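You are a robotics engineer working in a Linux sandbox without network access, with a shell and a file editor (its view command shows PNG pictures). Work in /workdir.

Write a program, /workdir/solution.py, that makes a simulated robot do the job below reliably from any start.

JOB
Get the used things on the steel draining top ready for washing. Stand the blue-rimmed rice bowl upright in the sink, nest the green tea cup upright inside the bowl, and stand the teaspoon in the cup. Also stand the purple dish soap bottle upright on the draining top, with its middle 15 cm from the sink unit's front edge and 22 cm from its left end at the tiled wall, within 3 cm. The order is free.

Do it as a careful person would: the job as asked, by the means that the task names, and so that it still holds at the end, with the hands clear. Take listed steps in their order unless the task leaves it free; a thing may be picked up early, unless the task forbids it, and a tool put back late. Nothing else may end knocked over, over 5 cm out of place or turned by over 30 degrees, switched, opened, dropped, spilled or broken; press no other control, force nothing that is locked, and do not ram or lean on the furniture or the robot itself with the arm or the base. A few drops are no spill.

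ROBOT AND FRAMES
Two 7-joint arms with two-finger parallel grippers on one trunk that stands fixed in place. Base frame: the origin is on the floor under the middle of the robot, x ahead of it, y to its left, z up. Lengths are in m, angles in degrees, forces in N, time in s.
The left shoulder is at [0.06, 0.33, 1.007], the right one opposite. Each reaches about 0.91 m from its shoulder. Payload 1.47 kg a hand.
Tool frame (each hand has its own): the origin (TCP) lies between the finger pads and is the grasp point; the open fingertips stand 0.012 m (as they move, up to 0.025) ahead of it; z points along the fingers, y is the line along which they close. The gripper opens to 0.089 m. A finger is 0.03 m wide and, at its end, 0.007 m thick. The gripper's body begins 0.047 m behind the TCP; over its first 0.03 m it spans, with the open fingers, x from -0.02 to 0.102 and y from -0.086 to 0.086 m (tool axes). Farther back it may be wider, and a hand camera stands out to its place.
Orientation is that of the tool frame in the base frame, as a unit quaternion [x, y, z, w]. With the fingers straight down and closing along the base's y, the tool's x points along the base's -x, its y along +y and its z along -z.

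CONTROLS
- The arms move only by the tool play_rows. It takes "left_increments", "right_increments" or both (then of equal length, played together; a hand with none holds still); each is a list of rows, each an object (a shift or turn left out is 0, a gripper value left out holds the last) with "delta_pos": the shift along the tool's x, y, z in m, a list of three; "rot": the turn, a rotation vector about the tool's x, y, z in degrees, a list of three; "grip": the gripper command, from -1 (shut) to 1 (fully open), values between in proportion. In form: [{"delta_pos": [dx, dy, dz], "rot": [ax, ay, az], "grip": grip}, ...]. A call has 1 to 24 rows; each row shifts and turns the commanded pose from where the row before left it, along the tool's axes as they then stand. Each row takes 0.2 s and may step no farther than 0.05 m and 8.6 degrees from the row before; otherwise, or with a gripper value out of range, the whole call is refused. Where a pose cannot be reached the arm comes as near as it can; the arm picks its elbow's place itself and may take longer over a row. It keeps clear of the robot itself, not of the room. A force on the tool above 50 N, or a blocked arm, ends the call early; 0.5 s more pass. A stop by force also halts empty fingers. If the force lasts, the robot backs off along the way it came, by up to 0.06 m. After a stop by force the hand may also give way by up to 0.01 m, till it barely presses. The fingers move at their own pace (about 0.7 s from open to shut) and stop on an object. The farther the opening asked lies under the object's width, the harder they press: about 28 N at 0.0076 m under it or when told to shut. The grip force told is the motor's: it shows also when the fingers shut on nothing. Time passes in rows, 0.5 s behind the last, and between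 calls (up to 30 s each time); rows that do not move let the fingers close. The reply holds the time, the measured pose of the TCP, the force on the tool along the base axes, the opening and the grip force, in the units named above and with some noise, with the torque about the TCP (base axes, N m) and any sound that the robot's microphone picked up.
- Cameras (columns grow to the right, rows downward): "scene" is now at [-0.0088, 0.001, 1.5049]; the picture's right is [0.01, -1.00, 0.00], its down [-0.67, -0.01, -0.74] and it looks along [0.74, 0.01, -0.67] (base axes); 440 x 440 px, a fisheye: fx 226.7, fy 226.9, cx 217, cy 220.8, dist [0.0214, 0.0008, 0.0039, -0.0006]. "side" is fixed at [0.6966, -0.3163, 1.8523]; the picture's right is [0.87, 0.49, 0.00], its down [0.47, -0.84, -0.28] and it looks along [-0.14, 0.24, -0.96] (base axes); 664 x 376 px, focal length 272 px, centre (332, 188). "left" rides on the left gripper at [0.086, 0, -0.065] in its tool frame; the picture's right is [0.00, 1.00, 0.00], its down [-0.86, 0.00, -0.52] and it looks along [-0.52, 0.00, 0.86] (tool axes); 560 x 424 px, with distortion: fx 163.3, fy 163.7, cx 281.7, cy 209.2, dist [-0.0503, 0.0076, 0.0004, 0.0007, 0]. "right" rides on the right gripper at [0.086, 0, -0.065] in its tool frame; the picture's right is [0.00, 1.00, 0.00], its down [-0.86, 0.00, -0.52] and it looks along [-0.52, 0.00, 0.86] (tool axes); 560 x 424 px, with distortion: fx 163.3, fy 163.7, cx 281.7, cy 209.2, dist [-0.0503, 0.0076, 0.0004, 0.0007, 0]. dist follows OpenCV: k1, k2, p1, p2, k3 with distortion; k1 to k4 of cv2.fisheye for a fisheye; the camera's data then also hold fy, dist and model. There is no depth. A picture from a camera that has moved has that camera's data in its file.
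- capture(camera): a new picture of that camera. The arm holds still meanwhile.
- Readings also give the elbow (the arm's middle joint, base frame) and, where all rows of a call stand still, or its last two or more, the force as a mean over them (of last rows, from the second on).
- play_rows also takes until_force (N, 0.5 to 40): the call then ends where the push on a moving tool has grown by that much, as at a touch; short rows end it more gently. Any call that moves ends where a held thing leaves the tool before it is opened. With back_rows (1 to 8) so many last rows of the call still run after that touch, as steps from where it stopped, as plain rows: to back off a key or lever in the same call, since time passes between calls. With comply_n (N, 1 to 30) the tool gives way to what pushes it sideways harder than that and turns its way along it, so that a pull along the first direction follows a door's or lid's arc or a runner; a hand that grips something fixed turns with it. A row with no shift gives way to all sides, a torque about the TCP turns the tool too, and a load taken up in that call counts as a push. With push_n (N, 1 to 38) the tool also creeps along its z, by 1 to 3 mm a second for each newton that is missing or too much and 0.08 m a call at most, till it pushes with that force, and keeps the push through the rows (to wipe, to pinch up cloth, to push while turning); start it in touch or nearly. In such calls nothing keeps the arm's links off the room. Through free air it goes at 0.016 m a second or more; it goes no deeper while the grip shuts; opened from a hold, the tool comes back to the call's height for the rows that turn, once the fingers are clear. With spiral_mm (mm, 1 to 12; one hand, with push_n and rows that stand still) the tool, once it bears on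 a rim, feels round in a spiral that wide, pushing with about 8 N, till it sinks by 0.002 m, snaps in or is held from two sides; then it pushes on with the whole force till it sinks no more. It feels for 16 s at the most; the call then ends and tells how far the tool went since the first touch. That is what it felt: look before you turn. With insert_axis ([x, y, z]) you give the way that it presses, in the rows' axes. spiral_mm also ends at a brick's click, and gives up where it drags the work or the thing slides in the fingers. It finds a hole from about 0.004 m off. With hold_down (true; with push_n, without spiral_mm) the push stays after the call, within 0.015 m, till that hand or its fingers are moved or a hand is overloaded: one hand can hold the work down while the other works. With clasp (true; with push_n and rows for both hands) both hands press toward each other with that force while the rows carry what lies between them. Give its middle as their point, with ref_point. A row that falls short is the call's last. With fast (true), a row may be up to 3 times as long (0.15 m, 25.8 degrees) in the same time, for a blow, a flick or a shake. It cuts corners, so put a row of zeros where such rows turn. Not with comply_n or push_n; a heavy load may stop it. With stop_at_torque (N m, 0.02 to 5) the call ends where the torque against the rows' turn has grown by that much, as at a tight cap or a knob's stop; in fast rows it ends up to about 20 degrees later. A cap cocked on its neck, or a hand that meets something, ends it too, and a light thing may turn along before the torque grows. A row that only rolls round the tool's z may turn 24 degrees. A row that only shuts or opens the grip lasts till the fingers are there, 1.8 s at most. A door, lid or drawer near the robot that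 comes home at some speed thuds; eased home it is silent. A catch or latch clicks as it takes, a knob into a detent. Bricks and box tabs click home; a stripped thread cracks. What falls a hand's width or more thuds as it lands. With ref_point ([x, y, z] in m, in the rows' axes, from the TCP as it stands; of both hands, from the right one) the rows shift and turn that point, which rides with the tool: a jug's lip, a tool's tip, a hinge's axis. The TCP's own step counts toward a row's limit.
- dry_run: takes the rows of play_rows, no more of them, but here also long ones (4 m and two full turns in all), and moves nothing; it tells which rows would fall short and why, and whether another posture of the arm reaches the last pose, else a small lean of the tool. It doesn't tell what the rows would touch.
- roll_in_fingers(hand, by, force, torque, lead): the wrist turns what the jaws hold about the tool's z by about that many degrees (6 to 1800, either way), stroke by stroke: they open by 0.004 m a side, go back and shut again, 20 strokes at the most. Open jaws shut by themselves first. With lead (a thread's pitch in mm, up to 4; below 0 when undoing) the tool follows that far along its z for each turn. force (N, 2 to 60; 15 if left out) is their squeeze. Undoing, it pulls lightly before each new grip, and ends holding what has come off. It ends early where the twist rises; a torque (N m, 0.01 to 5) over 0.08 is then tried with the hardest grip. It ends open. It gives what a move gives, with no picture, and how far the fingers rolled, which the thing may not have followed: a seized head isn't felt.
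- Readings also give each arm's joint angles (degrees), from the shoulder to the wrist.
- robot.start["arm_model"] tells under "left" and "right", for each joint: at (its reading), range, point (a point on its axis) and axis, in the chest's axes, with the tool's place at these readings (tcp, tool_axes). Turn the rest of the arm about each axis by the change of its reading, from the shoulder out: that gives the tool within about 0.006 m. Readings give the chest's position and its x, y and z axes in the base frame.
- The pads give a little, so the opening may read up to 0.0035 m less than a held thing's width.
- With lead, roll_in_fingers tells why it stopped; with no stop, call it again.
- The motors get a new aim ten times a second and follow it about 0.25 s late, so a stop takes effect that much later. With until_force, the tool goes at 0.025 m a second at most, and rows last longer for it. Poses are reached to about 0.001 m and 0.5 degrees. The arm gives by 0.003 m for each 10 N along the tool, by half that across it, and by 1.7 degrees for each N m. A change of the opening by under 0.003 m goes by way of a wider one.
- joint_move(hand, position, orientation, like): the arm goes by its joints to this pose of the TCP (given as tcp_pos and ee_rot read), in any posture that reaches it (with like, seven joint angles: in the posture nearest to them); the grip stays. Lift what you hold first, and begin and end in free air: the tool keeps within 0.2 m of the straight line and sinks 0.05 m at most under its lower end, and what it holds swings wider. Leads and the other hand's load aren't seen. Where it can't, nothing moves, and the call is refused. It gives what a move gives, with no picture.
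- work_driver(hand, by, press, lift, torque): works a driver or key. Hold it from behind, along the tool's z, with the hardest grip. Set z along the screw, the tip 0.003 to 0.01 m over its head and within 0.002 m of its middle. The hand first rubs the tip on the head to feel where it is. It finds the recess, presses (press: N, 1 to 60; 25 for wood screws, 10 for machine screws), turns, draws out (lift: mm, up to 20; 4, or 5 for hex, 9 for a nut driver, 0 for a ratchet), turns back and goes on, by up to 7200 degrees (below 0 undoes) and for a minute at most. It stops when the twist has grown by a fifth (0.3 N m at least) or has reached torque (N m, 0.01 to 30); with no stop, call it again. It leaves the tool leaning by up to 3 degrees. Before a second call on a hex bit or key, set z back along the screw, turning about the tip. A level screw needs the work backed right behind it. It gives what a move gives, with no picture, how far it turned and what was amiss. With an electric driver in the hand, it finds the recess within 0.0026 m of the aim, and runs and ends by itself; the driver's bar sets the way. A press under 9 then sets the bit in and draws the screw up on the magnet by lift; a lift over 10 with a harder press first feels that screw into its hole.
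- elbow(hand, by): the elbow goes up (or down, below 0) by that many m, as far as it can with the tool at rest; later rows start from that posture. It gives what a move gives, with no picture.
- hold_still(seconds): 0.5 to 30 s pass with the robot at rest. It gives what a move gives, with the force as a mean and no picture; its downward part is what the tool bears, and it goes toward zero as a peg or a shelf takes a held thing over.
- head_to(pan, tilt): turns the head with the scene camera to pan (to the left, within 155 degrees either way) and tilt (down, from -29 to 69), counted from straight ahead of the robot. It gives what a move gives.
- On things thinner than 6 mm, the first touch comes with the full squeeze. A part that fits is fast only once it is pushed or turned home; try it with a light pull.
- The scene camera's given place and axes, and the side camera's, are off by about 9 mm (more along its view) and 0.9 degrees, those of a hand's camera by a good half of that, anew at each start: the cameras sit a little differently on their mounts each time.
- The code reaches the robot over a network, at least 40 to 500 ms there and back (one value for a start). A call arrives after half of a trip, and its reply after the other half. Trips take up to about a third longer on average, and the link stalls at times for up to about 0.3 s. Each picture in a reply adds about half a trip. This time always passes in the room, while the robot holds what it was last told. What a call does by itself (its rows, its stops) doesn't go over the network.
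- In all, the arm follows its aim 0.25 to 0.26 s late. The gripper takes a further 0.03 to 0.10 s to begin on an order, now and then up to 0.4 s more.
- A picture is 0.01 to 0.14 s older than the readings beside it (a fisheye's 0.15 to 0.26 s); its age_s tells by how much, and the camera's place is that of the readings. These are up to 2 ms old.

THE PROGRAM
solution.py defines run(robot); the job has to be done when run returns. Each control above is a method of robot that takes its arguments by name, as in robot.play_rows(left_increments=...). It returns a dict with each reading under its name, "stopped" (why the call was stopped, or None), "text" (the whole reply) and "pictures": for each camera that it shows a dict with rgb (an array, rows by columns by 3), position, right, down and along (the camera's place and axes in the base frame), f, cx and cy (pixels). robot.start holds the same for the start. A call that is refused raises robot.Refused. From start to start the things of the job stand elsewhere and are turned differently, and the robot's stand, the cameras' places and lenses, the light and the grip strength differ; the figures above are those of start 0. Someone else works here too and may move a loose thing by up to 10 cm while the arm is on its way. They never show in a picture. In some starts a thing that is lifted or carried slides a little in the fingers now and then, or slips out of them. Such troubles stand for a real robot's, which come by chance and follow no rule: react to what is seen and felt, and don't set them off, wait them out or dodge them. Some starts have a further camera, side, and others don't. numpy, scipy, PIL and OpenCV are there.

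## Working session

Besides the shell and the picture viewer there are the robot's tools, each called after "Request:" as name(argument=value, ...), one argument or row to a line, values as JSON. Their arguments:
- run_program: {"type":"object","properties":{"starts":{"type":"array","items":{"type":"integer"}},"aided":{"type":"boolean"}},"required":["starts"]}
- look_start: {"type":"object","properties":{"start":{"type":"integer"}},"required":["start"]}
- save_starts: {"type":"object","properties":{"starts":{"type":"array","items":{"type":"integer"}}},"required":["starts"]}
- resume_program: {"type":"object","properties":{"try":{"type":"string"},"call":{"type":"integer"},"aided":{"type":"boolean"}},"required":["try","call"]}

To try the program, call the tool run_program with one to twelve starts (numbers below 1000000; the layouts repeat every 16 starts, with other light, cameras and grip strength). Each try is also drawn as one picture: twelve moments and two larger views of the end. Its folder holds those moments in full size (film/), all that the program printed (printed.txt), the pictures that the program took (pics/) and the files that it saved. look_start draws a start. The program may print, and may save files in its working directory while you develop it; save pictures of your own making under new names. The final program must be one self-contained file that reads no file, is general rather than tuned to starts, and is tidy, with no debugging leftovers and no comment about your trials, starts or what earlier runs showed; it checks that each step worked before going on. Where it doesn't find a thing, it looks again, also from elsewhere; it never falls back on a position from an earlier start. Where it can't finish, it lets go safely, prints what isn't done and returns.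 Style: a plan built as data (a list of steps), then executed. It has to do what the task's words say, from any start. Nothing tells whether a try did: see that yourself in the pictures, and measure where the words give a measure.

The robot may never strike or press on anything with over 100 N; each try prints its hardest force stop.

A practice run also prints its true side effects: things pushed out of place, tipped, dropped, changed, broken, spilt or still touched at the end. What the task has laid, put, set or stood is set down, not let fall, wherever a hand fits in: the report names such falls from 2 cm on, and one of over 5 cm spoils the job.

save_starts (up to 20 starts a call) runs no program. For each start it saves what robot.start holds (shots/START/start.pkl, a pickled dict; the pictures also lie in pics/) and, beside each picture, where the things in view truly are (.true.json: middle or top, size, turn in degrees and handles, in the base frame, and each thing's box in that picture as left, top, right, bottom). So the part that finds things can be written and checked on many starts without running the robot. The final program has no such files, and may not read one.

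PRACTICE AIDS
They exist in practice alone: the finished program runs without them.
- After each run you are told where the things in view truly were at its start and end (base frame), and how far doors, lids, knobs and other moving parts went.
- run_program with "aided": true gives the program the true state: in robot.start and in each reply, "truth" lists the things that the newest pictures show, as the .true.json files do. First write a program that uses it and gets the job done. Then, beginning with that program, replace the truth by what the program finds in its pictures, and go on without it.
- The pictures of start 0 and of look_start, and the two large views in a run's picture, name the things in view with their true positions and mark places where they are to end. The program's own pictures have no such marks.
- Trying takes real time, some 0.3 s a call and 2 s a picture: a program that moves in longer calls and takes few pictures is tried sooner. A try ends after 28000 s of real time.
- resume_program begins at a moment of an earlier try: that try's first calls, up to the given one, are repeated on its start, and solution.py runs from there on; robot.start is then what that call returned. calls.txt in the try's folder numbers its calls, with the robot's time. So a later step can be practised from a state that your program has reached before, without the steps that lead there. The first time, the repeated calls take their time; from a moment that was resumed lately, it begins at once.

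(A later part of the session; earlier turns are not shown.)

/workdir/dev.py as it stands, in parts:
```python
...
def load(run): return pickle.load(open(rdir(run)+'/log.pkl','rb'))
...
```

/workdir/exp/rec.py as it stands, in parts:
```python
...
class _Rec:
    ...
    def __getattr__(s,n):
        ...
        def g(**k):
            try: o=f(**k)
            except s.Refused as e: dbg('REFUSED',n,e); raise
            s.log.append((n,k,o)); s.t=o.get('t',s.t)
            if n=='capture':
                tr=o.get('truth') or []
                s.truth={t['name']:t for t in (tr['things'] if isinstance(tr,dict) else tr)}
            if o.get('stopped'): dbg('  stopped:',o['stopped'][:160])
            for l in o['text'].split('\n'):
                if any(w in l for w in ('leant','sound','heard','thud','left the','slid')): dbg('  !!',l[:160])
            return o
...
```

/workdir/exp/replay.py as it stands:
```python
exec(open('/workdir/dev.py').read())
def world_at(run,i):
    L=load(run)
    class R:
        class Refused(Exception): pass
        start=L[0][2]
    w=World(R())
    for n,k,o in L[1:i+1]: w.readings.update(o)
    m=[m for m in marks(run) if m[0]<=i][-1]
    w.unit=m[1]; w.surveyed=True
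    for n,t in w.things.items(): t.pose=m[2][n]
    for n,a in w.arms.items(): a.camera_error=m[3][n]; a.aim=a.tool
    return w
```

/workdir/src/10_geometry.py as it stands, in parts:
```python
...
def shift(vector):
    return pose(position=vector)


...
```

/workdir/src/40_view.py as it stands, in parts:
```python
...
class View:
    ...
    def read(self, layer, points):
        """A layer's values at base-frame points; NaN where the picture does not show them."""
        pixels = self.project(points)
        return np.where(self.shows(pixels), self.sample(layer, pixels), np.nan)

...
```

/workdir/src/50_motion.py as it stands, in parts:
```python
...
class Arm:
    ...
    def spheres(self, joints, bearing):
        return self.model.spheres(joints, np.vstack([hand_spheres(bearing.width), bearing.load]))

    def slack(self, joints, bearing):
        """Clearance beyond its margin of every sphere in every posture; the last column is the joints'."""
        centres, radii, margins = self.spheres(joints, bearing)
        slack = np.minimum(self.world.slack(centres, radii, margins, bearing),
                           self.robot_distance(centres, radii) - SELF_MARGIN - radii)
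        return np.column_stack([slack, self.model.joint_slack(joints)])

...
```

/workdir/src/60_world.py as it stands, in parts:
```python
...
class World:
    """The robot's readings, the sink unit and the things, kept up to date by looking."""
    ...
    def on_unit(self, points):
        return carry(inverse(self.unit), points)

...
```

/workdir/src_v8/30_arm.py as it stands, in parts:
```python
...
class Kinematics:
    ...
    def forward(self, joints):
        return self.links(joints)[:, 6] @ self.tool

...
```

Request:
run_program(
  starts=[3,4,5,6,7,9,13,15],
  aided=true,
)

```text
start 3: the program ran to its end; ended at 377 s after 194 calls; force stops 0; side effects: none; picture: runs/009_start3/film.png
truly, at the start (base frame, m): used rice bowl middle [0.3, 0.35, 0.831], turned 82.0 degrees; sink bowl top [0.49, -0.146, 0.64], turned -90.0 degrees; tea cup middle [0.516, 0.236, 0.839], turned 146.0 degrees; teaspoon middle [0.42, 0.449, 0.802], turned 178.0 degrees; dish soap bottle middle [0.525, -0.468, 0.894], turned 146.0 degrees; draining top top [0.45, 0.32, 0.8], turned -90.0 degrees; heater ignition button middle [0.638, 0.05, 1.093], slid to -0.0 (shut 0.0, open 0.005); heater temperature dial middle [0.653, 0.05, 1.093], turned to 100.0 degrees (shut 0.0, open 200.0); heater outlet hose middle [0.611, -0.022, 0.988], turned to 0.0 degrees (shut 0.0, open 40.0); heater outlet lever middle [0.552, -0.124, 0.94], turned to 0.0 degrees (shut 0.0, open 70.0); heater capacity slider middle [0.682, 0.083, 1.018], slid to 0.032 (shut 0.0, open 0.032); heater gas cock middle [0.7, 0.42, 1.007], turned to 90.0 degrees (shut 0.0, open 90.0); heater water valve middle [0.745, -0.131, 1.049], turned to 180.0 degrees (shut 0.0, open 180.0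); cold tap handle middle [0.745, -0.185, 1.042], turned to 0.0 degrees (shut 0.0, open 150.0); spare gas cock middle [0.7, 0.332, 0.897], turned to 0.0 degrees (shut 0.0, open 90.0); heater battery drawer middle [0.729, 0.225, 1.076], slid to 0.0 (shut 0.0, open 0.085)
truly, at the end (base frame, m): used rice bowl middle [0.413, -0.101, 0.671], turned 41.0 degrees; sink bowl top [0.49, -0.146, 0.64], turned -90.0 degrees; tea cup middle [0.415, -0.102, 0.687], turned 144.0 degrees; teaspoon middle [0.405, -0.122, 0.712], turned 60.0 degrees; dish soap bottle middle [0.406, 0.269, 0.894], turned -98.0 degrees; draining top top [0.45, 0.32, 0.8], turned -90.0 degrees; net sponge middle [0.414, -0.472, 1.163], turned -85.0 degrees
truly, parts that move: heater ignition button slides from 0 (shut) to 5 (open) mm: -0 at the start, -0 to -0 on the way, -0 at the end; heater temperature dial turns from 0 (shut) to 200 (open) degrees: 100 at the start, 100 to 100 on the way, 100 at the end; heater outlet hose turns from 0 (shut) to 40 (open) degrees: 0 at the start, 0 to 0 on the way, 0 at the end; heater outlet lever turns from 0 (shut) to 70 (open) degrees: 0 at the start, 0 to 0 on the way, 0 at the end; heater capacity slider slides from 0 (shut) to 32 (open) mm: 32 at the start, 32 to 32 on the way, 32 at the end; heater gas cock turns from 0 (shut) to 90 (open) degrees: 90 at the start, 90 to 90 on the way, 90 at the end; heater water valve turns from 0 (shut) to 180 (open) degrees: 180 at the start, 180 to 180 on the way, 180 at the end; cold tap handle turns from 0 (shut) to 150 (open) degrees: 0 at the start, 0 to 0 on the way, 0 at the end
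nest the cup in the bowl: the fingers did not get hold of the cup
stand the soap on the draining top: the bottle has slipped out of the fingers
Done: stand the bowl in the sink
Done: nest the cup in the bowl
Done: stand the spoon in the cup
Done: stand the soap on the draining top

start 4: the program ran to its end; ended at 375 s after 196 calls; force stops 0; side effects: none; picture: runs/009_start4/film.png
truly, at the start (base frame, m): used rice bowl middle [0.399, 0.344, 0.831], turned -140.0 degrees; sink bowl top [0.54, -0.146, 0.64], turned -90.0 degrees; tea cup middle [0.507, 0.191, 0.839], turned 177.0 degrees; teaspoon middle [0.594, 0.261, 0.802], turned -179.0 degrees; dish soap bottle middle [0.637, -0.474, 0.894], turned 12.0 degrees; draining top top [0.5, 0.32, 0.8], turned -90.0 degrees; heater ignition button middle [0.688, 0.05, 1.093], slid to -0.0 (shut 0.0, open 0.005); heater temperature dial middle [0.703, 0.05, 1.093], turned to 100.0 degrees (shut 0.0, open 200.0); heater outlet hose middle [0.661, -0.022, 0.988], turned to 0.0 degrees (shut 0.0, open 40.0); heater outlet lever middle [0.602, -0.124, 0.94], turned to 0.0 degrees (shut 0.0, open 70.0); heater capacity slider middle [0.732, 0.083, 1.018], slid to 0.032 (shut 0.0, open 0.032); microfibre cloth middle [0.673, 0.334, 1.404], its own corners [[0.601, 0.297, 1.324], [0.741, 0.356, 1.332], [0.74, 0.372, 1.337], [0.594, 0.318, 1.341]], 9% lying open; microfibre cloth middle [0.672, 0.334, 1.408], its own corners [[0.616, 0.276, 1.33], [0.74, 0.352, 1.329], [0.73, 0.376, 1.332], [0.594, 0.338, 1.34]], 15% lying open; heater gas cock middle [0.75, 0.42, 1.007], turned to 90.0 degrees (shut 0.0, open 90.0); heater battery drawer middle [0.779, 0.225, 1.076], slid to 0.0 (shut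 0.0, open 0.085); heater water valve middle [0.795, -0.131, 1.049], turned to 180.0 degrees (shut 0.0, open 180.0)
truly, at the end (base frame, m): used rice bowl middle [0.465, -0.105, 0.671], turned 180.0 degrees; sink bowl top [0.54, -0.146, 0.64], turned -90.0 degrees; tea cup middle [0.465, -0.106, 0.687], turned 147.0 degrees; teaspoon middle [0.454, -0.124, 0.711], turned 58.0 degrees; dish soap bottle middle [0.447, 0.27, 0.894], turned 117.0 degrees; draining top top [0.5, 0.32, 0.8], turned -90.0 degrees; net sponge middle [0.464, -0.472, 1.163], turned -85.0 degrees
truly, parts that move: heater ignition button slides from 0 (shut) to 5 (open) mm: -0 at the start, -0 to -0 on the way, -0 at the end; heater temperature dial turns from 0 (shut) to 200 (open) degrees: 100 at the start, 100 to 100 on the way, 100 at the end; heater outlet hose turns from 0 (shut) to 40 (open) degrees: 0 at the start, 0 to 0 on the way, 0 at the end; heater outlet lever turns from 0 (shut) to 70 (open) degrees: 0 at the start, 0 to 0 on the way, 0 at the end; heater capacity slider slides from 0 (shut) to 32 (open) mm: 32 at the start, 32 to 32 on the way, 32 at the end; heater gas cock turns from 0 (shut) to 90 (open) degrees: 90 at the start, 90 to 90 on the way, 90 at the end; heater battery drawer slides from 0 (shut) to 85 (open) mm: 0 at the start, 0 to 0 on the way, 0 at the end; heater water valve turns from 0 (shut) to 180 (open) degrees: 180 at the start, 180 to 180 on the way, 180 at the end
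Done: stand the bowl in the sink
Done: nest the cup in the bowl
Done: stand the spoon in the cup
Done: stand the soap on the draining top

start 5: the program ran to its end; ended at 304 s after 168 calls; force stops 0; side effects: none; picture: runs/009_start5/film.png
truly, at the start (base frame, m): used rice bowl middle [0.413, 0.213, 0.831], turned 153.0 degrees; sink bowl top [0.54, -0.146, 0.64], turned -90.0 degrees; tea cup middle [0.557, 0.181, 0.839], turned -175.0 degrees; teaspoon middle [0.578, 0.281, 0.802], turned -3.0 degrees; dish soap bottle middle [0.691, -0.459, 0.894], turned 0.0 degrees; draining top top [0.5, 0.32, 0.8], turned -90.0 degrees; heater outlet lever middle [0.602, -0.124, 0.94], turned to 0.0 degrees (shut 0.0, open 70.0); heater outlet hose middle [0.661, -0.022, 0.988], turned to 0.0 degrees (shut 0.0, open 40.0); heater ignition button middle [0.688, 0.05, 1.093], slid to -0.0 (shut 0.0, open 0.005); heater temperature dial middle [0.703, 0.05, 1.093], turned to 100.0 degrees (shut 0.0, open 200.0); heater battery drawer middle [0.779, 0.225, 1.076], slid to 0.0 (shut 0.0, open 0.085); net sponge middle [0.464, -0.472, 1.163], turned -85.0 degrees; heater capacity slider middle [0.732, 0.083, 1.018], slid to 0.032 (shut 0.0, open 0.032); cold tap spout middle [0.721, -0.235, 0.922], turned to 0.0 degrees (shut 0.0, open 100.0); heater gas cock middle [0.75, 0.42, 1.007], turned to 90.0 degrees (shut 0.0, open 90.0); heater water valve middle [0.795, -0.131, 1.049], turned to 180.0 degrees (shut 0.0, open 180.0)
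truly, at the end (base frame, m): used rice bowl middle [0.462, -0.102, 0.671], turned 130.0 degrees; sink bowl top [0.54, -0.146, 0.64], turned -90.0 degrees; tea cup middle [0.464, -0.102, 0.687], turned -165.0 degrees; teaspoon middle [0.454, -0.118, 0.709], turned 62.0 degrees; dish soap bottle middle [0.45, 0.276, 0.894], turned 100.0 degrees; draining top top [0.5, 0.32, 0.8], turned -90.0 degrees; net sponge middle [0.464, -0.472, 1.163], turned -85.0 degrees
truly, parts that move: heater outlet lever turns from 0 (shut) to 70 (open) degrees: 0 at the start, 0 to 0 on the way, 0 at the end; heater outlet hose turns from 0 (shut) to 40 (open) degrees: 0 at the start, 0 to 0 on the way, 0 at the end; heater ignition button slides from 0 (shut) to 5 (open) mm: -0 at the start, -0 to -0 on the way, -0 at the end; heater temperature dial turns from 0 (shut) to 200 (open) degrees: 100 at the start, 100 to 100 on the way, 100 at the end; heater battery drawer slides from 0 (shut) to 85 (open) mm: 0 at the start, 0 to 0 on the way, 0 at the end; heater capacity slider slides from 0 (shut) to 32 (open) mm: 32 at the start, 32 to 32 on the way, 32 at the end; cold tap spout turns from 0 (shut) to 100 (open) degrees: 0 at the start, 0 to 0 on the way, 0 at the end; heater gas cock turns from 0 (shut) to 90 (open) degrees: 90 at the start, 90 to 90 on the way, 90 at the end
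Done: stand the bowl in the sink
Done: nest the cup in the bowl
Done: stand the spoon in the cup
Done: stand the soap on the draining top

start 6: the program ran to its end; ended at 599 s after 270 calls; force stops 0; side effects: none; picture: runs/009_start6/film.png
truly, at the start (base frame, m): used rice bowl middle [0.418, 0.184, 0.831], turned -87.0 degrees; sink bowl top [0.59, -0.146, 0.64], turned -90.0 degrees; tea cup middle [0.578, 0.197, 0.839], turned 66.0 degrees; teaspoon middle [0.438, 0.298, 0.802], turned 19.0 degrees; dish soap bottle middle [0.784, -0.461, 0.894], turned -55.0 degrees; draining top top [0.55, 0.32, 0.8], turned -90.0 degrees; heater outlet lever middle [0.652, -0.124, 0.94], turned to 0.0 degrees (shut 0.0, open 70.0); heater ignition button middle [0.738, 0.05, 1.093], slid to -0.0 (shut 0.0, open 0.005); heater outlet hose middle [0.711, -0.022, 0.988], turned to 0.0 degrees (shut 0.0, open 40.0); heater temperature dial middle [0.753, 0.05, 1.093], turned to 100.0 degrees (shut 0.0, open 200.0); net sponge middle [0.514, -0.472, 1.163], turned -85.0 degrees
truly, at the end (base frame, m): used rice bowl middle [0.513, -0.105, 0.671], turned -134.0 degrees; sink bowl top [0.59, -0.146, 0.64], turned -90.0 degrees; tea cup middle [0.512, -0.105, 0.687], turned 63.0 degrees; teaspoon middle [0.51, -0.125, 0.71], turned 82.0 degrees; dish soap bottle middle [0.486, 0.268, 0.894], turned -14.0 degrees; draining top top [0.55, 0.32, 0.8], turned -90.0 degrees; net sponge middle [0.514, -0.472, 1.163], turned -85.0 degrees
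truly, parts that move: heater outlet lever turns from 0 (shut) to 70 (open) degrees: 0 at the start, 0 to 0 on the way, 0 at the end; heater ignition button slides from 0 (shut) to 5 (open) mm: -0 at the start, -0 to -0 on the way, -0 at the end; heater outlet hose turns from 0 (shut) to 40 (open) degrees: 0 at the start, 0 to 0 on the way, 0 at the end; heater temperature dial turns from 0 (shut) to 200 (open) degrees: 100 at the start, 100 to 100 on the way, 100 at the end; cold tap spout turns from 0 (shut) to 100 (open) degrees: 0 at the start, 0 to 0 on the way, 0 at the end; cold tap handle turns from 0 (shut) to 150 (open) degrees: 0 at the start, 0 to 0 on the way, 0 at the end; heater water valve turns from 0 (shut) to 180 (open) degrees: 180 at the start, 180 to 180 on the way, 180 at the end; heater capacity slider slides from 0 (shut) to 32 (open) mm: 32 at the start, 32 to 32 on the way, 32 at the end
stand the soap on the draining top: the right arm did not arrive: stopped in row 14 (right hand): the held thing left the tool; the commanded pose is now the measured one
stand the soap on the draining top: the fingers did not get hold of the bottle
stand the soap on the draining top: the left arm did not arrive: stopped in row 2 (left hand): the held thing left the tool; the commanded pose is now the measured one
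Done: stand the bowl in the sink
Done: nest the cup in the bowl
Done: stand the spoon in the cup
Done: stand the soap on the draining top

start 7: the program ran to its end; ended at 378 s after 212 calls; force stops 1, the hardest at 50 N; side effects: none; picture: runs/009_start7/film.png
truly, at the start (base frame, m): used rice bowl middle [0.421, 0.357, 0.831], turned -148.0 degrees; sink bowl top [0.59, -0.146, 0.64], turned -90.0 degrees; tea cup middle [0.47, 0.213, 0.839], turned -56.0 degrees; teaspoon middle [0.527, 0.381, 0.802], turned -90.0 degrees; dish soap bottle middle [0.685, -0.467, 0.894], turned 86.0 degrees; draining top top [0.55, 0.32, 0.8], turned -90.0 degrees; heater outlet lever middle [0.652, -0.124, 0.94], turned to 0.0 degrees (shut 0.0, open 70.0); heater ignition button middle [0.738, 0.05, 1.093], slid to -0.0 (shut 0.0, open 0.005); heater outlet hose middle [0.711, -0.021, 0.988], turned to 0.0 degrees (shut 0.0, open 40.0); heater temperature dial middle [0.753, 0.05, 1.093], turned to 100.0 degrees (shut 0.0, open 200.0)
truly, at the end (base frame, m): used rice bowl middle [0.532, -0.102, 0.671], turned -144.0 degrees; sink bowl top [0.59, -0.146, 0.64], turned -90.0 degrees; tea cup middle [0.533, -0.102, 0.687], turned -64.0 degrees; teaspoon middle [0.53, -0.123, 0.712], turned 79.0 degrees; dish soap bottle middle [0.519, 0.275, 0.894], turned -179.0 degrees; draining top top [0.55, 0.32, 0.8], turned -90.0 degrees; net sponge middle [0.515, -0.472, 1.163], turned -85.0 degrees
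truly, parts that move: heater outlet lever turns from 0 (shut) to 70 (open) degrees: 0 at the start, 0 to 0 on the way, 0 at the end; heater ignition button slides from 0 (shut) to 5 (open) mm: -0 at the start, -0 to -0 on the way, -0 at the end; heater outlet hose turns from 0 (shut) to 40 (open) degrees: 0 at the start, 0 to 0 on the way, 0 at the end; heater temperature dial turns from 0 (shut) to 200 (open) degrees: 100 at the start, 100 to 100 on the way, 100 at the end; heater capacity slider slides from 0 (shut) to 32 (open) mm: 32 at the start, 32 to 32 on the way, 32 at the end; cold tap spout turns from 0 (shut) to 100 (open) degrees: 0 at the start, 0 to 0 on the way, 0 at the end; heater water valve turns from 0 (shut) to 180 (open) degrees: 180 at the start, 180 to 180 on the way, 180 at the end; cold tap handle turns from 0 (shut) to 150 (open) degrees: 0 at the start, 0 to 0 on the way, 0 at the end
survey: the left arm did not arrive: stopped (left hand): the force on the tool passed its limit at 50 N (the readings are from after the stop); the commanded pose is now the measured one
stand the bowl in the sink: the fingers did not get hold of the bowl
Done: stand the bowl in the sink
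Done: nest the cup in the bowl
Done: stand the spoon in the cup
Done: stand the soap on the draining top

start 9: the program ran to its end; ended at 444 s after 209 calls; force stops 1, the hardest at 50 N; side effects: none; picture: runs/009_start9/film.png
truly, at the start (base frame, m): used rice bowl middle [0.42, 0.248, 0.831], turned 170.0 degrees; sink bowl top [0.59, -0.146, 0.64], turned -90.0 degrees; tea cup middle [0.581, 0.191, 0.839], turned 12.0 degrees; teaspoon middle [0.464, 0.391, 0.802], turned -17.0 degrees; dish soap bottle middle [0.805, -0.443, 0.894], turned 67.0 degrees; draining top top [0.55, 0.32, 0.8], turned -90.0 degrees; heater outlet lever middle [0.652, -0.124, 0.94], turned to 0.0 degrees (shut 0.0, open 70.0); heater outlet hose middle [0.711, -0.021, 0.988], turned to 0.0 degrees (shut 0.0, open 40.0); heater ignition button middle [0.738, 0.05, 1.093], slid to -0.0 (shut 0.0, open 0.005); heater temperature dial middle [0.753, 0.05, 1.093], turned to 100.0 degrees (shut 0.0, open 200.0); net sponge middle [0.515, -0.472, 1.163], turned -85.0 degrees; heater capacity slider middle [0.782, 0.083, 1.018], slid to 0.032 (shut 0.0, open 0.032)
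truly, at the end (base frame, m): used rice bowl middle [0.516, -0.102, 0.671], turned 165.0 degrees; sink bowl top [0.59, -0.146, 0.64], turned -90.0 degrees; tea cup middle [0.516, -0.101, 0.687], turned 5.0 degrees; teaspoon middle [0.501, -0.089, 0.716], turned -40.0 degrees; dish soap bottle middle [0.487, 0.271, 0.894], turned 140.0 degrees; draining top top [0.55, 0.32, 0.8], turned -90.0 degrees; net sponge middle [0.515, -0.472, 1.163], turned -85.0 degrees
truly, parts that move: heater outlet lever turns from 0 (shut) to 70 (open) degrees: 0 at the start, 0 to 0 on the way, 0 at the end; heater outlet hose turns from 0 (shut) to 40 (open) degrees: 0 at the start, 0 to 0 on the way, 0 at the end; heater ignition button slides from 0 (shut) to 5 (open) mm: -0 at the start, -0 to -0 on the way, -0 at the end; heater temperature dial turns from 0 (shut) to 200 (open) degrees: 100 at the start, 100 to 100 on the way, 100 at the end; heater capacity slider slides from 0 (shut) to 32 (open) mm: 32 at the start, 32 to 32 on the way, 32 at the end; cold tap spout turns from 0 (shut) to 100 (open) degrees: 0 at the start, 0 to 0 on the way, 0 at the end; cold tap handle turns from 0 (shut) to 150 (open) degrees: 0 at the start, 0 to 0 on the way, 0 at the end; heater water valve turns from 0 (shut) to 180 (open) degrees: 180 at the start, 180 to 180 on the way, 180 at the end
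stand the spoon in the cup: the fingers did not get hold of the spoon
stand the spoon in the cup: the fingers did not get hold of the spoon
stand the spoon in the cup: no clear way to the spoon
stand the spoon in the cup: the left arm did not arrive: stopped in row 5 (left hand): the held thing left the tool; the commanded pose is now the measured one
Done: stand the bowl in the sink
Done: nest the cup in the bowl
Done: stand the spoon in the cup
Done: stand the soap on the draining top

start 13: the program ran to its end; ended at 338 s after 178 calls; force stops 0; side effects: none; picture: runs/009_start13/film.png
truly, at the start (base frame, m): used rice bowl middle [0.414, 0.29, 0.831], turned 96.0 degrees; sink bowl top [0.54, -0.146, 0.64], turned -90.0 degrees; tea cup middle [0.566, 0.177, 0.839], turned 86.0 degrees; teaspoon middle [0.396, 0.427, 0.802], turned 139.0 degrees; dish soap bottle middle [0.745, -0.454, 0.894], turned -113.0 degrees; draining top top [0.5, 0.32, 0.8], turned -90.0 degrees; heater outlet lever middle [0.602, -0.124, 0.94], turned to 0.0 degrees (shut 0.0, open 70.0); heater outlet hose middle [0.661, -0.021, 0.988], turned to 0.0 degrees (shut 0.0, open 40.0); heater ignition button middle [0.688, 0.05, 1.093], slid to -0.0 (shut 0.0, open 0.005); heater temperature dial middle [0.703, 0.05, 1.093], turned to 100.0 degrees (shut 0.0, open 200.0); heater capacity slider middle [0.732, 0.083, 1.018], slid to 0.032 (shut 0.0, open 0.032); microfibre cloth middle [0.673, 0.334, 1.404], its own corners [[0.601, 0.297, 1.324], [0.741, 0.356, 1.332], [0.74, 0.372, 1.337], [0.594, 0.318, 1.341]], 9% lying open; microfibre cloth middle [0.672, 0.334, 1.408], its own corners [[0.616, 0.276, 1.33], [0.739, 0.352, 1.329], [0.73, 0.377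, 1.332], [0.594, 0.338, 1.34]], 15% lying open; heater water valve middle [0.795, -0.131, 1.049], turned to 180.0 degrees (shut 0.0, open 180.0); heater battery drawer middle [0.779, 0.225, 1.076], slid to 0.0 (shut 0.0, open 0.085); cold tap spout middle [0.721, -0.234, 0.922], turned to 0.0 degrees (shut 0.0, open 100.0)
truly, at the end (base frame, m): used rice bowl middle [0.466, -0.101, 0.671], turned 78.0 degrees; sink bowl top [0.54, -0.146, 0.64], turned -90.0 degrees; tea cup middle [0.467, -0.1, 0.687], turned 76.0 degrees; teaspoon middle [0.461, -0.114, 0.706], turned 61.0 degrees; dish soap bottle middle [0.441, 0.281, 0.894], turned -20.0 degrees; draining top top [0.5, 0.32, 0.8], turned -90.0 degrees; net sponge middle [0.465, -0.472, 1.163], turned -85.0 degrees
truly, parts that move: heater outlet lever turns from 0 (shut) to 70 (open) degrees: 0 at the start, 0 to 0 on the way, 0 at the end; heater outlet hose turns from 0 (shut) to 40 (open) degrees: 0 at the start, 0 to 0 on the way, 0 at the end; heater ignition button slides from 0 (shut) to 5 (open) mm: -0 at the start, -0 to -0 on the way, -0 at the end; heater temperature dial turns from 0 (shut) to 200 (open) degrees: 100 at the start, 100 to 100 on the way, 100 at the end; heater capacity slider slides from 0 (shut) to 32 (open) mm: 32 at the start, 32 to 32 on the way, 32 at the end; heater water valve turns from 0 (shut) to 180 (open) degrees: 180 at the start, 180 to 180 on the way, 180 at the end; heater battery drawer slides from 0 (shut) to 85 (open) mm: 0 at the start, 0 to 0 on the way, 0 at the end; cold tap spout turns from 0 (shut) to 100 (open) degrees: 0 at the start, 0 to 0 on the way, 0 at the end
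stand the bowl in the sink: the fingers did not get hold of the bowl
Done: stand the bowl in the sink
Done: nest the cup in the bowl
Done: stand the spoon in the cup
Done: stand the soap on the draining top

start 15: the program ran to its end; ended at 718 s after 286 calls; force stops 0; side effects: none; picture: runs/009_start15/film.png
truly, at the start (base frame, m): used rice bowl middle [0.375, 0.379, 0.831], turned -2.0 degrees; sink bowl top [0.54, -0.146, 0.64], turned -90.0 degrees; tea cup middle [0.464, 0.21, 0.839], turned 23.0 degrees; teaspoon middle [0.53, 0.435, 0.802], turned 157.0 degrees; dish soap bottle middle [0.649, -0.463, 0.894], turned 156.0 degrees; draining top top [0.5, 0.32, 0.8], turned -90.0 degrees; heater ignition button middle [0.688, 0.05, 1.093], slid to -0.0 (shut 0.0, open 0.005); heater outlet hose middle [0.661, -0.022, 0.988], turned to 0.0 degrees (shut 0.0, open 40.0); heater temperature dial middle [0.703, 0.05, 1.093], turned to 100.0 degrees (shut 0.0, open 200.0); heater outlet lever middle [0.602, -0.124, 0.94], turned to 0.0 degrees (shut 0.0, open 70.0); microfibre cloth middle [0.673, 0.334, 1.404], its own corners [[0.601, 0.297, 1.324], [0.741, 0.356, 1.332], [0.74, 0.372, 1.337], [0.594, 0.318, 1.341]], 9% lying open; microfibre cloth middle [0.672, 0.334, 1.408], its own corners [[0.616, 0.276, 1.33], [0.74, 0.352, 1.329], [0.73, 0.376, 1.332], [0.594, 0.338, 1.34]], 15% lying open; heater capacity slider middle [0.732, 0.083, 1.018], slid to 0.032 (shut 0.0, open 0.032); heater battery drawer middle [0.779, 0.225, 1.076], slid to 0.0 (shut 0.0, open 0.085); heater gas cock middle [0.75, 0.42, 1.007], turned to 90.0 degrees (shut 0.0, open 90.0); lower rail arm middle [0.707, 0.35, 1.44], turned to 0.0 degrees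 (shut 0.0, open 50.0)
truly, at the end (base frame, m): used rice bowl middle [0.464, -0.101, 0.671], turned -21.0 degrees; sink bowl top [0.54, -0.146, 0.64], turned -90.0 degrees; tea cup middle [0.464, -0.103, 0.687], turned 13.0 degrees; teaspoon middle [0.548, 0.466, 0.802], turned 165.0 degrees; dish soap bottle middle [0.448, 0.276, 0.894], turned -101.0 degrees; draining top top [0.5, 0.32, 0.8], turned -90.0 degrees; net sponge middle [0.464, -0.472, 1.163], turned -85.0 degrees
truly, parts that move: heater ignition button slides from 0 (shut) to 5 (open) mm: -0 at the start, -0 to -0 on the way, -0 at the end; heater outlet hose turns from 0 (shut) to 40 (open) degrees: 0 at the start, 0 to 0 on the way, 0 at the end; heater temperature dial turns from 0 (shut) to 200 (open) degrees: 100 at the start, 100 to 100 on the way, 100 at the end; heater outlet lever turns from 0 (shut) to 70 (open) degrees: 0 at the start, 0 to 0 on the way, 0 at the end; heater capacity slider slides from 0 (shut) to 32 (open) mm: 32 at the start, 32 to 32 on the way, 32 at the end; heater battery drawer slides from 0 (shut) to 85 (open) mm: 0 at the start, 0 to 0 on the way, 0 at the end; heater gas cock turns from 0 (shut) to 90 (open) degrees: 90 at the start, 90 to 90 on the way, 90 at the end; lower rail arm turns from 0 (shut) to 50 (open) degrees: 0 at the start, 0 to 0 on the way, 0 at the end
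stand the spoon in the cup: the fingers did not get hold of the spoon
stand the spoon in the cup: the fingers did not get hold of the spoon
stand the spoon in the cup: the fingers did not get hold of the spoon
stand the spoon in the cup: no clear way to take the spoon
stand the spoon in the cup: no clear way to take the spoon
stand the spoon in the cup: the fingers did not get hold of the spoon
stand the spoon in the cup: no clear way to take the spoon
stand the spoon in the cup: no clear way to take the spoon
stand the spoon in the cup: no clear way to take the spoon
stand the spoon in the cup: no clear way to take the spoon
stand the spoon in the cup: no clear way to take the spoon
stand the spoon in the cup: no clear way to take the spoon
stand the spoon in the cup: no clear way to take the spoon
stand the spoon in the cup: no clear way to take the spoon
stand the spoon in the cup: no clear way to take the spoon
stand the spoon in the cup: no clear way to take the spoon
Done: stand the bowl in the sink
Done: nest the cup in the bowl
Not done: stand the spoon in the cup
Done: stand the soap on the draining top
```

```bash
cd /workdir; for s in 3 7 13; do echo "### $s"; grep -B7 -A9 -m1 "did not get hold" runs/009_start$s/dbg.txt | cut -c1-150; done; echo; echo "### force 7"; grep -B3 -A3 "force on the tool" runs/009_start7/dbg.txt | cut -c1-150;  echo "### force 9"; grep -B8 -A5 -m1 "force on the tool" runs/009_start9/dbg.txt | cut -c1-150
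```

```text
### 3
[ 50   98.0]       cup [0.5157, 0.2349, 0.8] h3 t0 d4.5 err [-0.3, -1.1, 0.0] true yaw 146.0 tilt 0
[ 50   98.0] plan_pick left cup 7.8s ('grip 0.00 all 1.35 sweep 0.000', '[0.5157, 0.2349, 0.87] h48 t180', [17.0, 1.0, -5.0, 121.0, 0.0, 59.0, 60.0])
[ 51  107.7] width [0.089] -> 0.0885 0.1 [0.0, -0.3, 0.5]
[ 54  110.4] study cup True 0.1s
[ 54  110.4]       cup [0.5155, 0.235, 0.8] h5 t0 d4.1 err [-0.5, -1.0, 0.0] true yaw 146.0 tilt 0
[ 56  115.9] feel False left [0.8, -0.1, -0.1] [0.5, 1.1, -0.2]
[ 59  118.4] width [0.089, 0.089] -> 0.0885 0.0 [-1.0, -1.0, 0.0]
[ 60  119.9] pick_up TROUBLE Trouble the fingers did not get hold of the cup
[ 63  122.4] study cup True 0.3s
[ 63  122.4]       cup [0.5089, 0.3253, 0.8] h-2 t0 d5.0 err [-1.1, -1.7, 0.0] true yaw 146.0 tilt 0
[ 63  122.4] plan_pick left cup 8.2s ('grip 0.20 all 1.68 sweep 0.000', '[0.5089, 0.3253, 0.8676] h27 t160', [-32.0, -20.0, 37.0, 145.0, 2.0, 34.0, 32
[ 64  132.1] width [0.089] -> 0.0885 0.2 [0.6, 0.5, -0.4]
[ 67  134.5] study cup True 0.4s
[ 67  134.5]       cup [0.5091, 0.3265, 0.8] h-1 t0 d3.9 err [-0.9, -0.5, 0.0] true yaw 146.0 tilt 0
[ 67  134.5]       spoon [0.4199, 0.4464, 0.8] h177 t0 d6.1 err [-0.1, -2.6, 1.0] true yaw 178.0 tilt 3
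[ 69  140.3] feel False left [-1.7, 0.5, -0.7] [0.2, 0.2, -0.1]
[ 72  143.8] width [0.068, 0.0] -> 0.0644 20.7 [0.2, -0.1, 0.1]
### 7
[ 27   56.4] study bowl True 0.2s
[ 27   56.4]       bowl [0.4216, 0.3581, 0.8] h-2 t0 d4.6 err [0.6, 1.1, -0.5] true yaw -148.0 tilt 0
[ 27   56.4]       cup [0.4712, 0.2151, 0.8] h8 t0 d3.2 err [1.2, 2.1, 0.0] true yaw -56.0 tilt 0
[ 27   56.4]       spoon [0.5268, 0.3837, 0.8] h-90 t0 d4.5 err [-0.2, 2.7, 1.0] true yaw -90.0 tilt 3
[ 29   60.1]   stopped: stopped in row 11 (left hand): the force on the tool changed by as much as was asked; the commanded pose now lies on the row's
[ 29   60.1] feel True left [-16.4, 0.4, -35.1] [0.1, -0.6, 1.7]
[ 30   61.0] width [0.04, 0.04] -> 0.0406 0.0 [-0.4, -0.2, 1.3]
[ 31   62.4] pick_up TROUBLE Trouble the fingers did not get hold of the bowl
[ 35   67.8] study bowl True 0.3s
[ 35   67.8]       bowl [0.4729, 0.4162, 0.8] h-2 t0 d4.3 err [-2.1, 0.2, -0.5] true yaw -148.0 tilt 0
[ 35   67.8] plan_pick left bowl 6.1s ('grip 0.00 all 2.57 sweep 0.000', '[0.4438, 0.37, 0.8573] h-32 t156', [-4.0, -24.0, 11.0, 152.0, -25.0, 43.0, -
[ 36   75.0] width [0.04] -> 0.0406 0.1 [0.3, -0.4, 0.3]
[ 39   77.7] study bowl True 0.2s
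[ 39   77.7]       bowl [0.4738, 0.4163, 0.8] h1 t0 d4.6 err [-1.2, 0.3, -0.5] true yaw -148.0 tilt 0
[ 39   77.7]       cup [0.4704, 0.2146, 0.8] h7 t0 d3.1 err [0.4, 1.6, 0.0] true yaw -56.0 tilt 0
[ 39   77.7]       spoon [0.5253, 0.3837, 0.8] h-89 t0 d4.3 err [-1.7, 2.7, 1.0] true yaw -90.0 tilt 3
[ 41   82.9] feel False left [0.4, -0.4, -0.9] [0.1, 0.6, -0.1]
### 13
[ 17   56.9] plan_pick left bowl 7.0s ('grip 0.00 all 1.21 sweep 0.000', '[0.4118, 0.2365, 0.8573] h-3 t156', [-14.0, -11.0, 43.0, 134.0, -16.0, 65.0,
[ 18   65.4] width [0.04] -> 0.0401 0.0 [-0.1, 0.2, -0.4]
[ 21   68.8] study bowl True 0.3s
[ 21   68.8]       bowl [0.4146, 0.2899, 0.8] h2 t0 d4.5 err [0.6, -0.1, -0.5] true yaw 96.0 tilt 0
[ 23   72.8]   stopped: stopped in row 11 (left hand): the force on the tool changed by as much as was asked; the commanded pose now lies on the row's
[ 23   72.8] feel True left [0.6, 12.7, -31.3] [-1.2, 0.0, -0.2]
[ 24   73.8] width [0.04, 0.04] -> 0.0401 0.1 [-0.3, 0.1, 0.0]
[ 25   75.1] pick_up TROUBLE Trouble the fingers did not get hold of the bowl
[ 28   78.8] study bowl True 0.2s
[ 28   78.8]       bowl [0.3899, 0.2428, 0.8] h-1 t0 d4.4 err [1.9, 0.8, -0.5] true yaw 97.0 tilt 0
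[ 28   78.8]       cup [0.5648, 0.1807, 0.8] h-5 t0 d6.6 err [-1.2, 3.7, 0.0] true yaw 86.0 tilt 0
[ 28   78.8] plan_pick left bowl 7.7s ('grip 0.00 all 1.06 sweep 0.000', '[0.3881, 0.1882, 0.8573] h-1 t156', [23.0, -5.0, 15.0, 131.0, -19.0, 70.0, 4
[ 29   87.7] width [0.04] -> 0.0401 0.1 [-0.2, 0.1, -0.2]
[ 32   91.1] study bowl True 0.3s
[ 32   91.1]       bowl [0.3889, 0.2417, 0.8] h3 t0 d4.5 err [0.9, -0.3, -0.5] true yaw 97.0 tilt 0
[ 32   91.1]       spoon [0.3961, 0.4238, 0.8] h139 t0 d9.7 err [0.1, -3.2, 1.0] true yaw 139.0 tilt 3
[ 34   96.7] feel False left [0.5, -1.0, 0.7] [0.9, -1.2, 0.1]

### force 7
[  0    0.0] unit [0.3537, 0.0015, 0.0] h0 t0 yaw -0.10 0.38 0.3s
[  6   13.4]   stopped: stopped (left hand): the force on the tool passed its limit at 50 N (the readings are from after the stop); the commanded pose
[  6   13.4]   !! the left wrist leant on something, up to 26 N
[  6   13.4] unit [0.3537, 0.0022, 0.0] h0 t0 yaw -0.20 0.38 0.4s
[ 18   31.1] unit [0.3582, -0.0031, 0.0] h0 t0 yaw -0.10 0.29 0.2s
--
[ 27   56.4]       bowl [0.4216, 0.3581, 0.8] h-2 t0 d4.6 err [0.6, 1.1, -0.5] true yaw -148.0 tilt 0
[ 27   56.4]       cup [0.4712, 0.2151, 0.8] h8 t0 d3.2 err [1.2, 2.1, 0.0] true yaw -56.0 tilt 0
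[ 27   56.4]       spoon [0.5268, 0.3837, 0.8] h-90 t0 d4.5 err [-0.2, 2.7, 1.0] true yaw -90.0 tilt 3
[ 29   60.1]   stopped: stopped in row 11 (left hand): the force on the tool changed by as much as was asked; the commanded pose now lies on the row's
[ 29   60.1] feel True left [-16.4, 0.4, -35.1] [0.1, -0.6, 1.7]
[ 30   61.0] width [0.04, 0.04] -> 0.0406 0.0 [-0.4, -0.2, 1.3]
[ 31   62.4] pick_up TROUBLE Trouble the fingers did not get hold of the bowl
--
[ 58  108.9] study None False 0.3s
[ 58  108.9]       bowl [0.5281, -0.1026, 0.655] h0 t0 dinf err [-2.0, 1.4, -0.5] true yaw -144.0 tilt 1
[ 58  108.9] hold bowl 0.98 open 0.0068 in grip [2.3, -0.5, 1.0] [-3.9, 1.2, -0.0]
[ 60  112.8]   stopped: stopped in row 10 (left hand): the force on the tool changed by as much as was asked; the commanded pose now lies on the row's
[ 60  112.8] feel True left [-0.6, -1.8, -8.0] [-0.9, 0.1, -0.6]
[ 60  112.8]    touch True -0.0
[ 61  114.3] width [0.0148, 0.04] -> 0.0396 0.1 [0.4, -0.2, 0.8]
--
[ 90  163.8]       bowl [0.5305, -0.1028, 0.64] h-9 t0 d3.2 err [-0.5, 0.2, -0.5] true yaw -144.0 tilt 0
[ 90  163.8]       cup [0.5307, -0.1032, 0.661] h1 t0 dinf err [-1.4, -0.2, 0.0] true yaw -64.0 tilt 1
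[ 90  163.8] hold cup 1.00 open 0.0651 in grip [1.8, 0.7, -0.7] [0.8, -0.1, -0.7]
[ 92  167.2]   stopped: stopped in row 9 (left hand): the force on the tool changed by as much as was asked; the commanded pose now lies on the row's 
[ 92  167.2] feel True left [-0.5, -0.5, -8.3] [0.2, -0.1, 0.3]
[ 92  167.2]    touch True 0.0003
[ 93  168.6] width [0.0731, 0.089] -> 0.0888 0.0 [0.6, -0.4, 0.8]
--
[105  192.4] study spoon True 0.4s
[105  192.4]       spoon [0.5273, 0.3837, 0.8] h-89 t0 d3.4 err [0.3, 2.7, 1.0] true yaw -90.0 tilt 3
[107  197.7] feel False left [-0.8, -0.4, -0.4] [-0.5, 0.3, 0.1]
[108  199.7]   stopped: stopped in row 7 (left hand): the force on the tool changed by as much as was asked; the commanded pose now lies on the row's 
[108  199.7] feel True left [0.3, -0.8, -4.2] [-0.6, 0.2, 0.4]
[109  201.0] width [0.012, 0.0] -> 0.0088 27.6 [-0.2, -0.5, 0.5]
[109  201.0] pick_up ok
--
[125  229.8] study None False 0.4s
[125  229.8]       spoon [0.5683, 0.3046, 0.8161] h89 t3 dinf err [-0.9, -5.3, 0.1] true yaw 90.0 tilt 9
[125  229.8] hold spoon 0.68 open 0.0088 in grip [-2.0, -1.5, -3.0] [1.7, -8.0, 0.6]
[127  234.6]   stopped: stopped in row 8 (left hand): the force on the tool changed by as much as was asked; the commanded pose now lies on the row's 
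[127  234.6] feel True left [-0.9, 0.8, -15.1] [-0.1, -0.9, 0.3]
[127  234.6]    touch True 0.0071
[128  235.9] width [0.0168, 0.024] -> 0.0234 0.0 [0.7, -0.5, 0.6]
--
[136  249.7] study spoon True 0.5s
[136  249.7]       spoon [0.5708, 0.3073, 0.8] h91 t0 d3.5 err [0.8, -1.7, 1.0] true yaw 90.0 tilt 3
[138  255.0] feel False left [-1.2, 0.2, -0.6] [-0.4, 0.9, -0.3]
[139  257.2]   stopped: stopped in row 8 (left hand): the force on the tool changed by as much as was asked; the commanded pose now lies on the row's 
[139  257.2] feel True left [-0.3, 0.3, -4.2] [0.6, 0.0, 0.8]
[140  258.5] width [0.012, 0.0] -> 0.0095 27.8 [-0.4, 0.2, 0.0]
[140  258.5] pick_up ok
--
[153  279.8]       cup [0.5322, -0.1034, 0.648] h-3 t0 d3.0 err [-0.8, -2.4, 0.0] true yaw -64.0 tilt 0
[153  279.8]       spoon [0.5287, -0.1271, 0.7272] h79 t68 dinf err [-0.8, -1.3, 2.3] true yaw 79.0 tilt 65
[153  279.8] hold spoon 0.29 open 0.0095 in grip [0.8, -0.9, 1.6] [1.1, -0.0, 0.1]
[155  284.7]   stopped: stopped in row 10 (left hand): the force on the tool changed by as much as was asked; the commanded pose now lies on the row's
[155  284.7] feel True left [-1.5, -0.4, -6.9] [-0.5, -0.7, -0.5]
[155  284.7]    touch True -0.0011
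[156  286.5] width [0.0175, 0.024] -> 0.0244 0.1 [0.2, 0.9, 0.4]
--
[192  348.3] study None False 0.1s
[192  348.3]       bottle [0.5102, 0.2689, 0.8147] h-179 t0 dinf err [-2.4, -3.1, 1.2] true yaw -180.0 tilt 3
[192  348.3] hold bottle 0.78 open 0.0278 in grip [6.5, 0.1, -3.4] [-1.6, 2.8, -2.9]
[194  351.8]   stopped: stopped in row 9 (right hand): the force on the tool changed by as much as was asked; the commanded pose now lies on the row's
[194  351.8] feel True left [-0.9, -0.5, -11.3] [0.1, 0.4, -1.2]
[194  351.8]    touch True 0.0033
[195  353.2] width [0.0358, 0.044] -> 0.0443 0.0 [0.3, -0.1, 0.5]
### force 9
[ 30   64.4] hold bowl 0.97 open 0.0084 in grip [1.3, 0.2, 1.7] [-5.5, 2.2, -0.3]
[ 36   77.4] study None False 0.3s
[ 36   77.4]       bowl [0.5134, -0.1007, 0.7297] h2 t0 dinf err [-0.7, 2.3, 0.2] true yaw 167.0 tilt 1
[ 36   77.4] hold bowl 1.00 open 0.0084 in grip [0.5, 0.5, 2.0] [-5.6, 2.4, -1.3]
[ 38   83.8] feel False left [-0.2, -0.3, -1.1] [-1.0, -0.7, -1.7]
[ 40   85.2] study None False 0.2s
[ 40   85.2]       bowl [0.5128, -0.1004, 0.6564] h1 t0 dinf err [-1.1, 1.7, -0.1] true yaw 166.0 tilt 1
[ 40   85.2] hold bowl 1.00 open 0.0084 in grip [0.6, 0.7, 1.6] [-5.4, 2.2, -1.2]
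[ 42   90.0]   stopped: stopped in row 11 (left hand): the force on the tool changed by as much as was asked; the commanded pose now lies on the row's
[ 42   90.0] feel True left [-0.1, -0.8, -8.7] [0.3, -0.4, -1.7]
[ 42   90.0]    touch True 0.0007
[ 43   91.6] width [0.0164, 0.04] -> 0.0399 0.0 [-0.1, -0.3, 0.1]
[ 44   93.2] set_down ok
[ 47   96.9] study bowl True 0.4s
```

```bash
cd /workdir && sed -i "s/if o.get('stopped'): dbg/if o.get('stopped') and 'by as much' not in o['stopped']: dbg/" exp/rec.py; grep -B4 -A4 "passed its limit" runs/009_start9/dbg.txt | cut -c1-170 | head -30; cat > /tmp/d8.py <<'E'
exec(open('/workdir/exp/replay.py').read())
for run in ('9_7','9_9'):
    L=load(run)
    i=[k for k,(n,a,o) in enumerate(L) if 'passed its limit' in (o.get('stopped') or '')][0]
    n,a,o=L[i]; print(run,i,n,{k:v for k,v in a.items() if 'incr' not in k})
    w=world_at(run,i-1) if i>20 else None
    if w is None:
        class R:
            class Refused(Exception): pass
            start=L[0][2]
        w=World(R()); w.unit=shift([.345,0,0])
        for _,_,oo in L[1:i]: w.readings.update(oo)
    w.surveyed=True
    arm=w.arms[a.get('hand') or list(a)[0].split('_')[0]]
    q0=arm.joints; q1=np.radians(o[arm.name+'_joint angles']); print(np.degrees(q0),np.degrees(q1),o[arm.name+'_tcp_pos'],o[arm.name+'_contact_force'],o[arm.name+'_wrist_torque']); print(o['text'].split('\n')[-3:])
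    if n=='joint_move':
        Q=np.linspace(q0,np.radians(a['like']),9); s=arm.slack(Q,arm.bearing); print(s.min(1),s.argmin(1)); print(arm.model.forward(Q)[:,:3,3])
    s=arm.slack(q1[None],arm.bearing)[0]; c=arm.spheres(q1[None],arm.bearing)[0][0]
    for k in np.argsort(s[:-1])[:4]: print('   ',k,round(s[k],3),w.on_unit(c[k]))
E
python /tmp/d8.py
```

```text
[103  212.4]       spoon [0.465, 0.4058, 0.8] h-26 t0 d3.6 err [-4.0, 1.8, 1.0] true yaw -26.0 tilt 3
[105  218.7] feel False left [0.4, 0.2, -0.2] [-0.1, 0.5, 0.0]
[106  220.8]   stopped: stopped in row 7 (left hand): the force on the tool changed by as much as was asked; the commanded pose now lies on the row's line, as far along a
[106  220.8] feel True left [0.5, -0.7, -4.0] [0.1, 0.1, 1.4]
[107  222.9]   stopped: stopped in row 2 (left hand): the force on the tool passed its limit at 50 N (the readings are from after the stop); the commanded pose is now the
[107  222.9] width [0.012, 0.0] -> 0.0 22.3 [0.0, 0.7, 0.0]
[108  224.5] width [0.008, 0.024] -> 0.0237 0.1 [0.0, 0.4, -0.2]
[109  226.2] pick_up TROUBLE Trouble the fingers did not get hold of the spoon
[113  232.7] study spoon True 0.4s
9_7 6 joint_move {'hand': 'left', 'position': [0.26188618141517067, 0.36250851703944914, 1.2938380239339138], 'like': [-39.73782764701961, -59.63961448180988, 7.036068809665107, 111.71902124882378, 14.11023694698783, 97.84170785076637, 103.9954544126673], 'orientation': [0.3856396452598311, 0.8850870459135278, 0.17524491865078193, 0.19285280305719485]}
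[-53.5 -36.3  25.5 115.9  14.9  97.4 149.5] [  2.8 -54.2 -12.1 137.9  79.8  48.4  76. ] [0.4147, 0.2814, 1.3505] [0.0, 0.7, 0.0] [0.02, -0.01, 0.0]
['head pan, tilt: [-12.9, 51.5]', 'stops so far: 1, the hardest at 50 N', 'stopped (left hand): the force on the tool passed its limit at 50 N (the readings are from after the stop); the commanded pose is now the measured one']
[-0.0154 -0.004   0.0135  0.0217  0.0255  0.0173  0.0129  0.0128  0.0171] [18 18 24 24  9  9  9  9  9]
[[0.3577 0.3969 1.1428]
 [0.3511 0.3937 1.1628]
 [0.343  0.3899 1.1829]
 [0.3334 0.3857 1.2027]
 [0.3222 0.3811 1.2223]
 [0.3095 0.3764 1.2413]
 [0.2952 0.3716 1.2597]
 [0.2793 0.3669 1.2773]
 [0.2619 0.3625 1.2938]]
    7 -0.025 [-0.4148  0.4459  1.2923]
    6 -0.019 [-0.4573  0.44    1.2476]
    18 -0.014 [-0.1039  0.4457  1.3358]
    5 -0.009 [-0.4977  0.4298  1.2065]
9_9 107 play_rows {}
[-83.2 -17.3  76.6 151.2  43.9  24.9 -70.7] [-83.1 -17.2  76.6 151.2  43.8  24.9 -70.9] [0.4536, 0.4076, 0.8295] [0.0, 0.7, 0.0] [-0.01, -0.03, 0.02]
['head pan, tilt: [11.4, 50.5]', 'stops so far: 1, the hardest at 50 N', 'stopped in row 2 (left hand): the force on the tool passed its limit at 50 N (the readings are from after the stop); the commanded pose is now the measured one']
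    29 -0.003 [0.1137 0.4014 0.8045]
    41 0.001 [0.128  0.4285 0.8083]
    32 0.002 [0.1333 0.3903 0.8092]
    44 0.005 [0.1476 0.4174 0.813 ]
```

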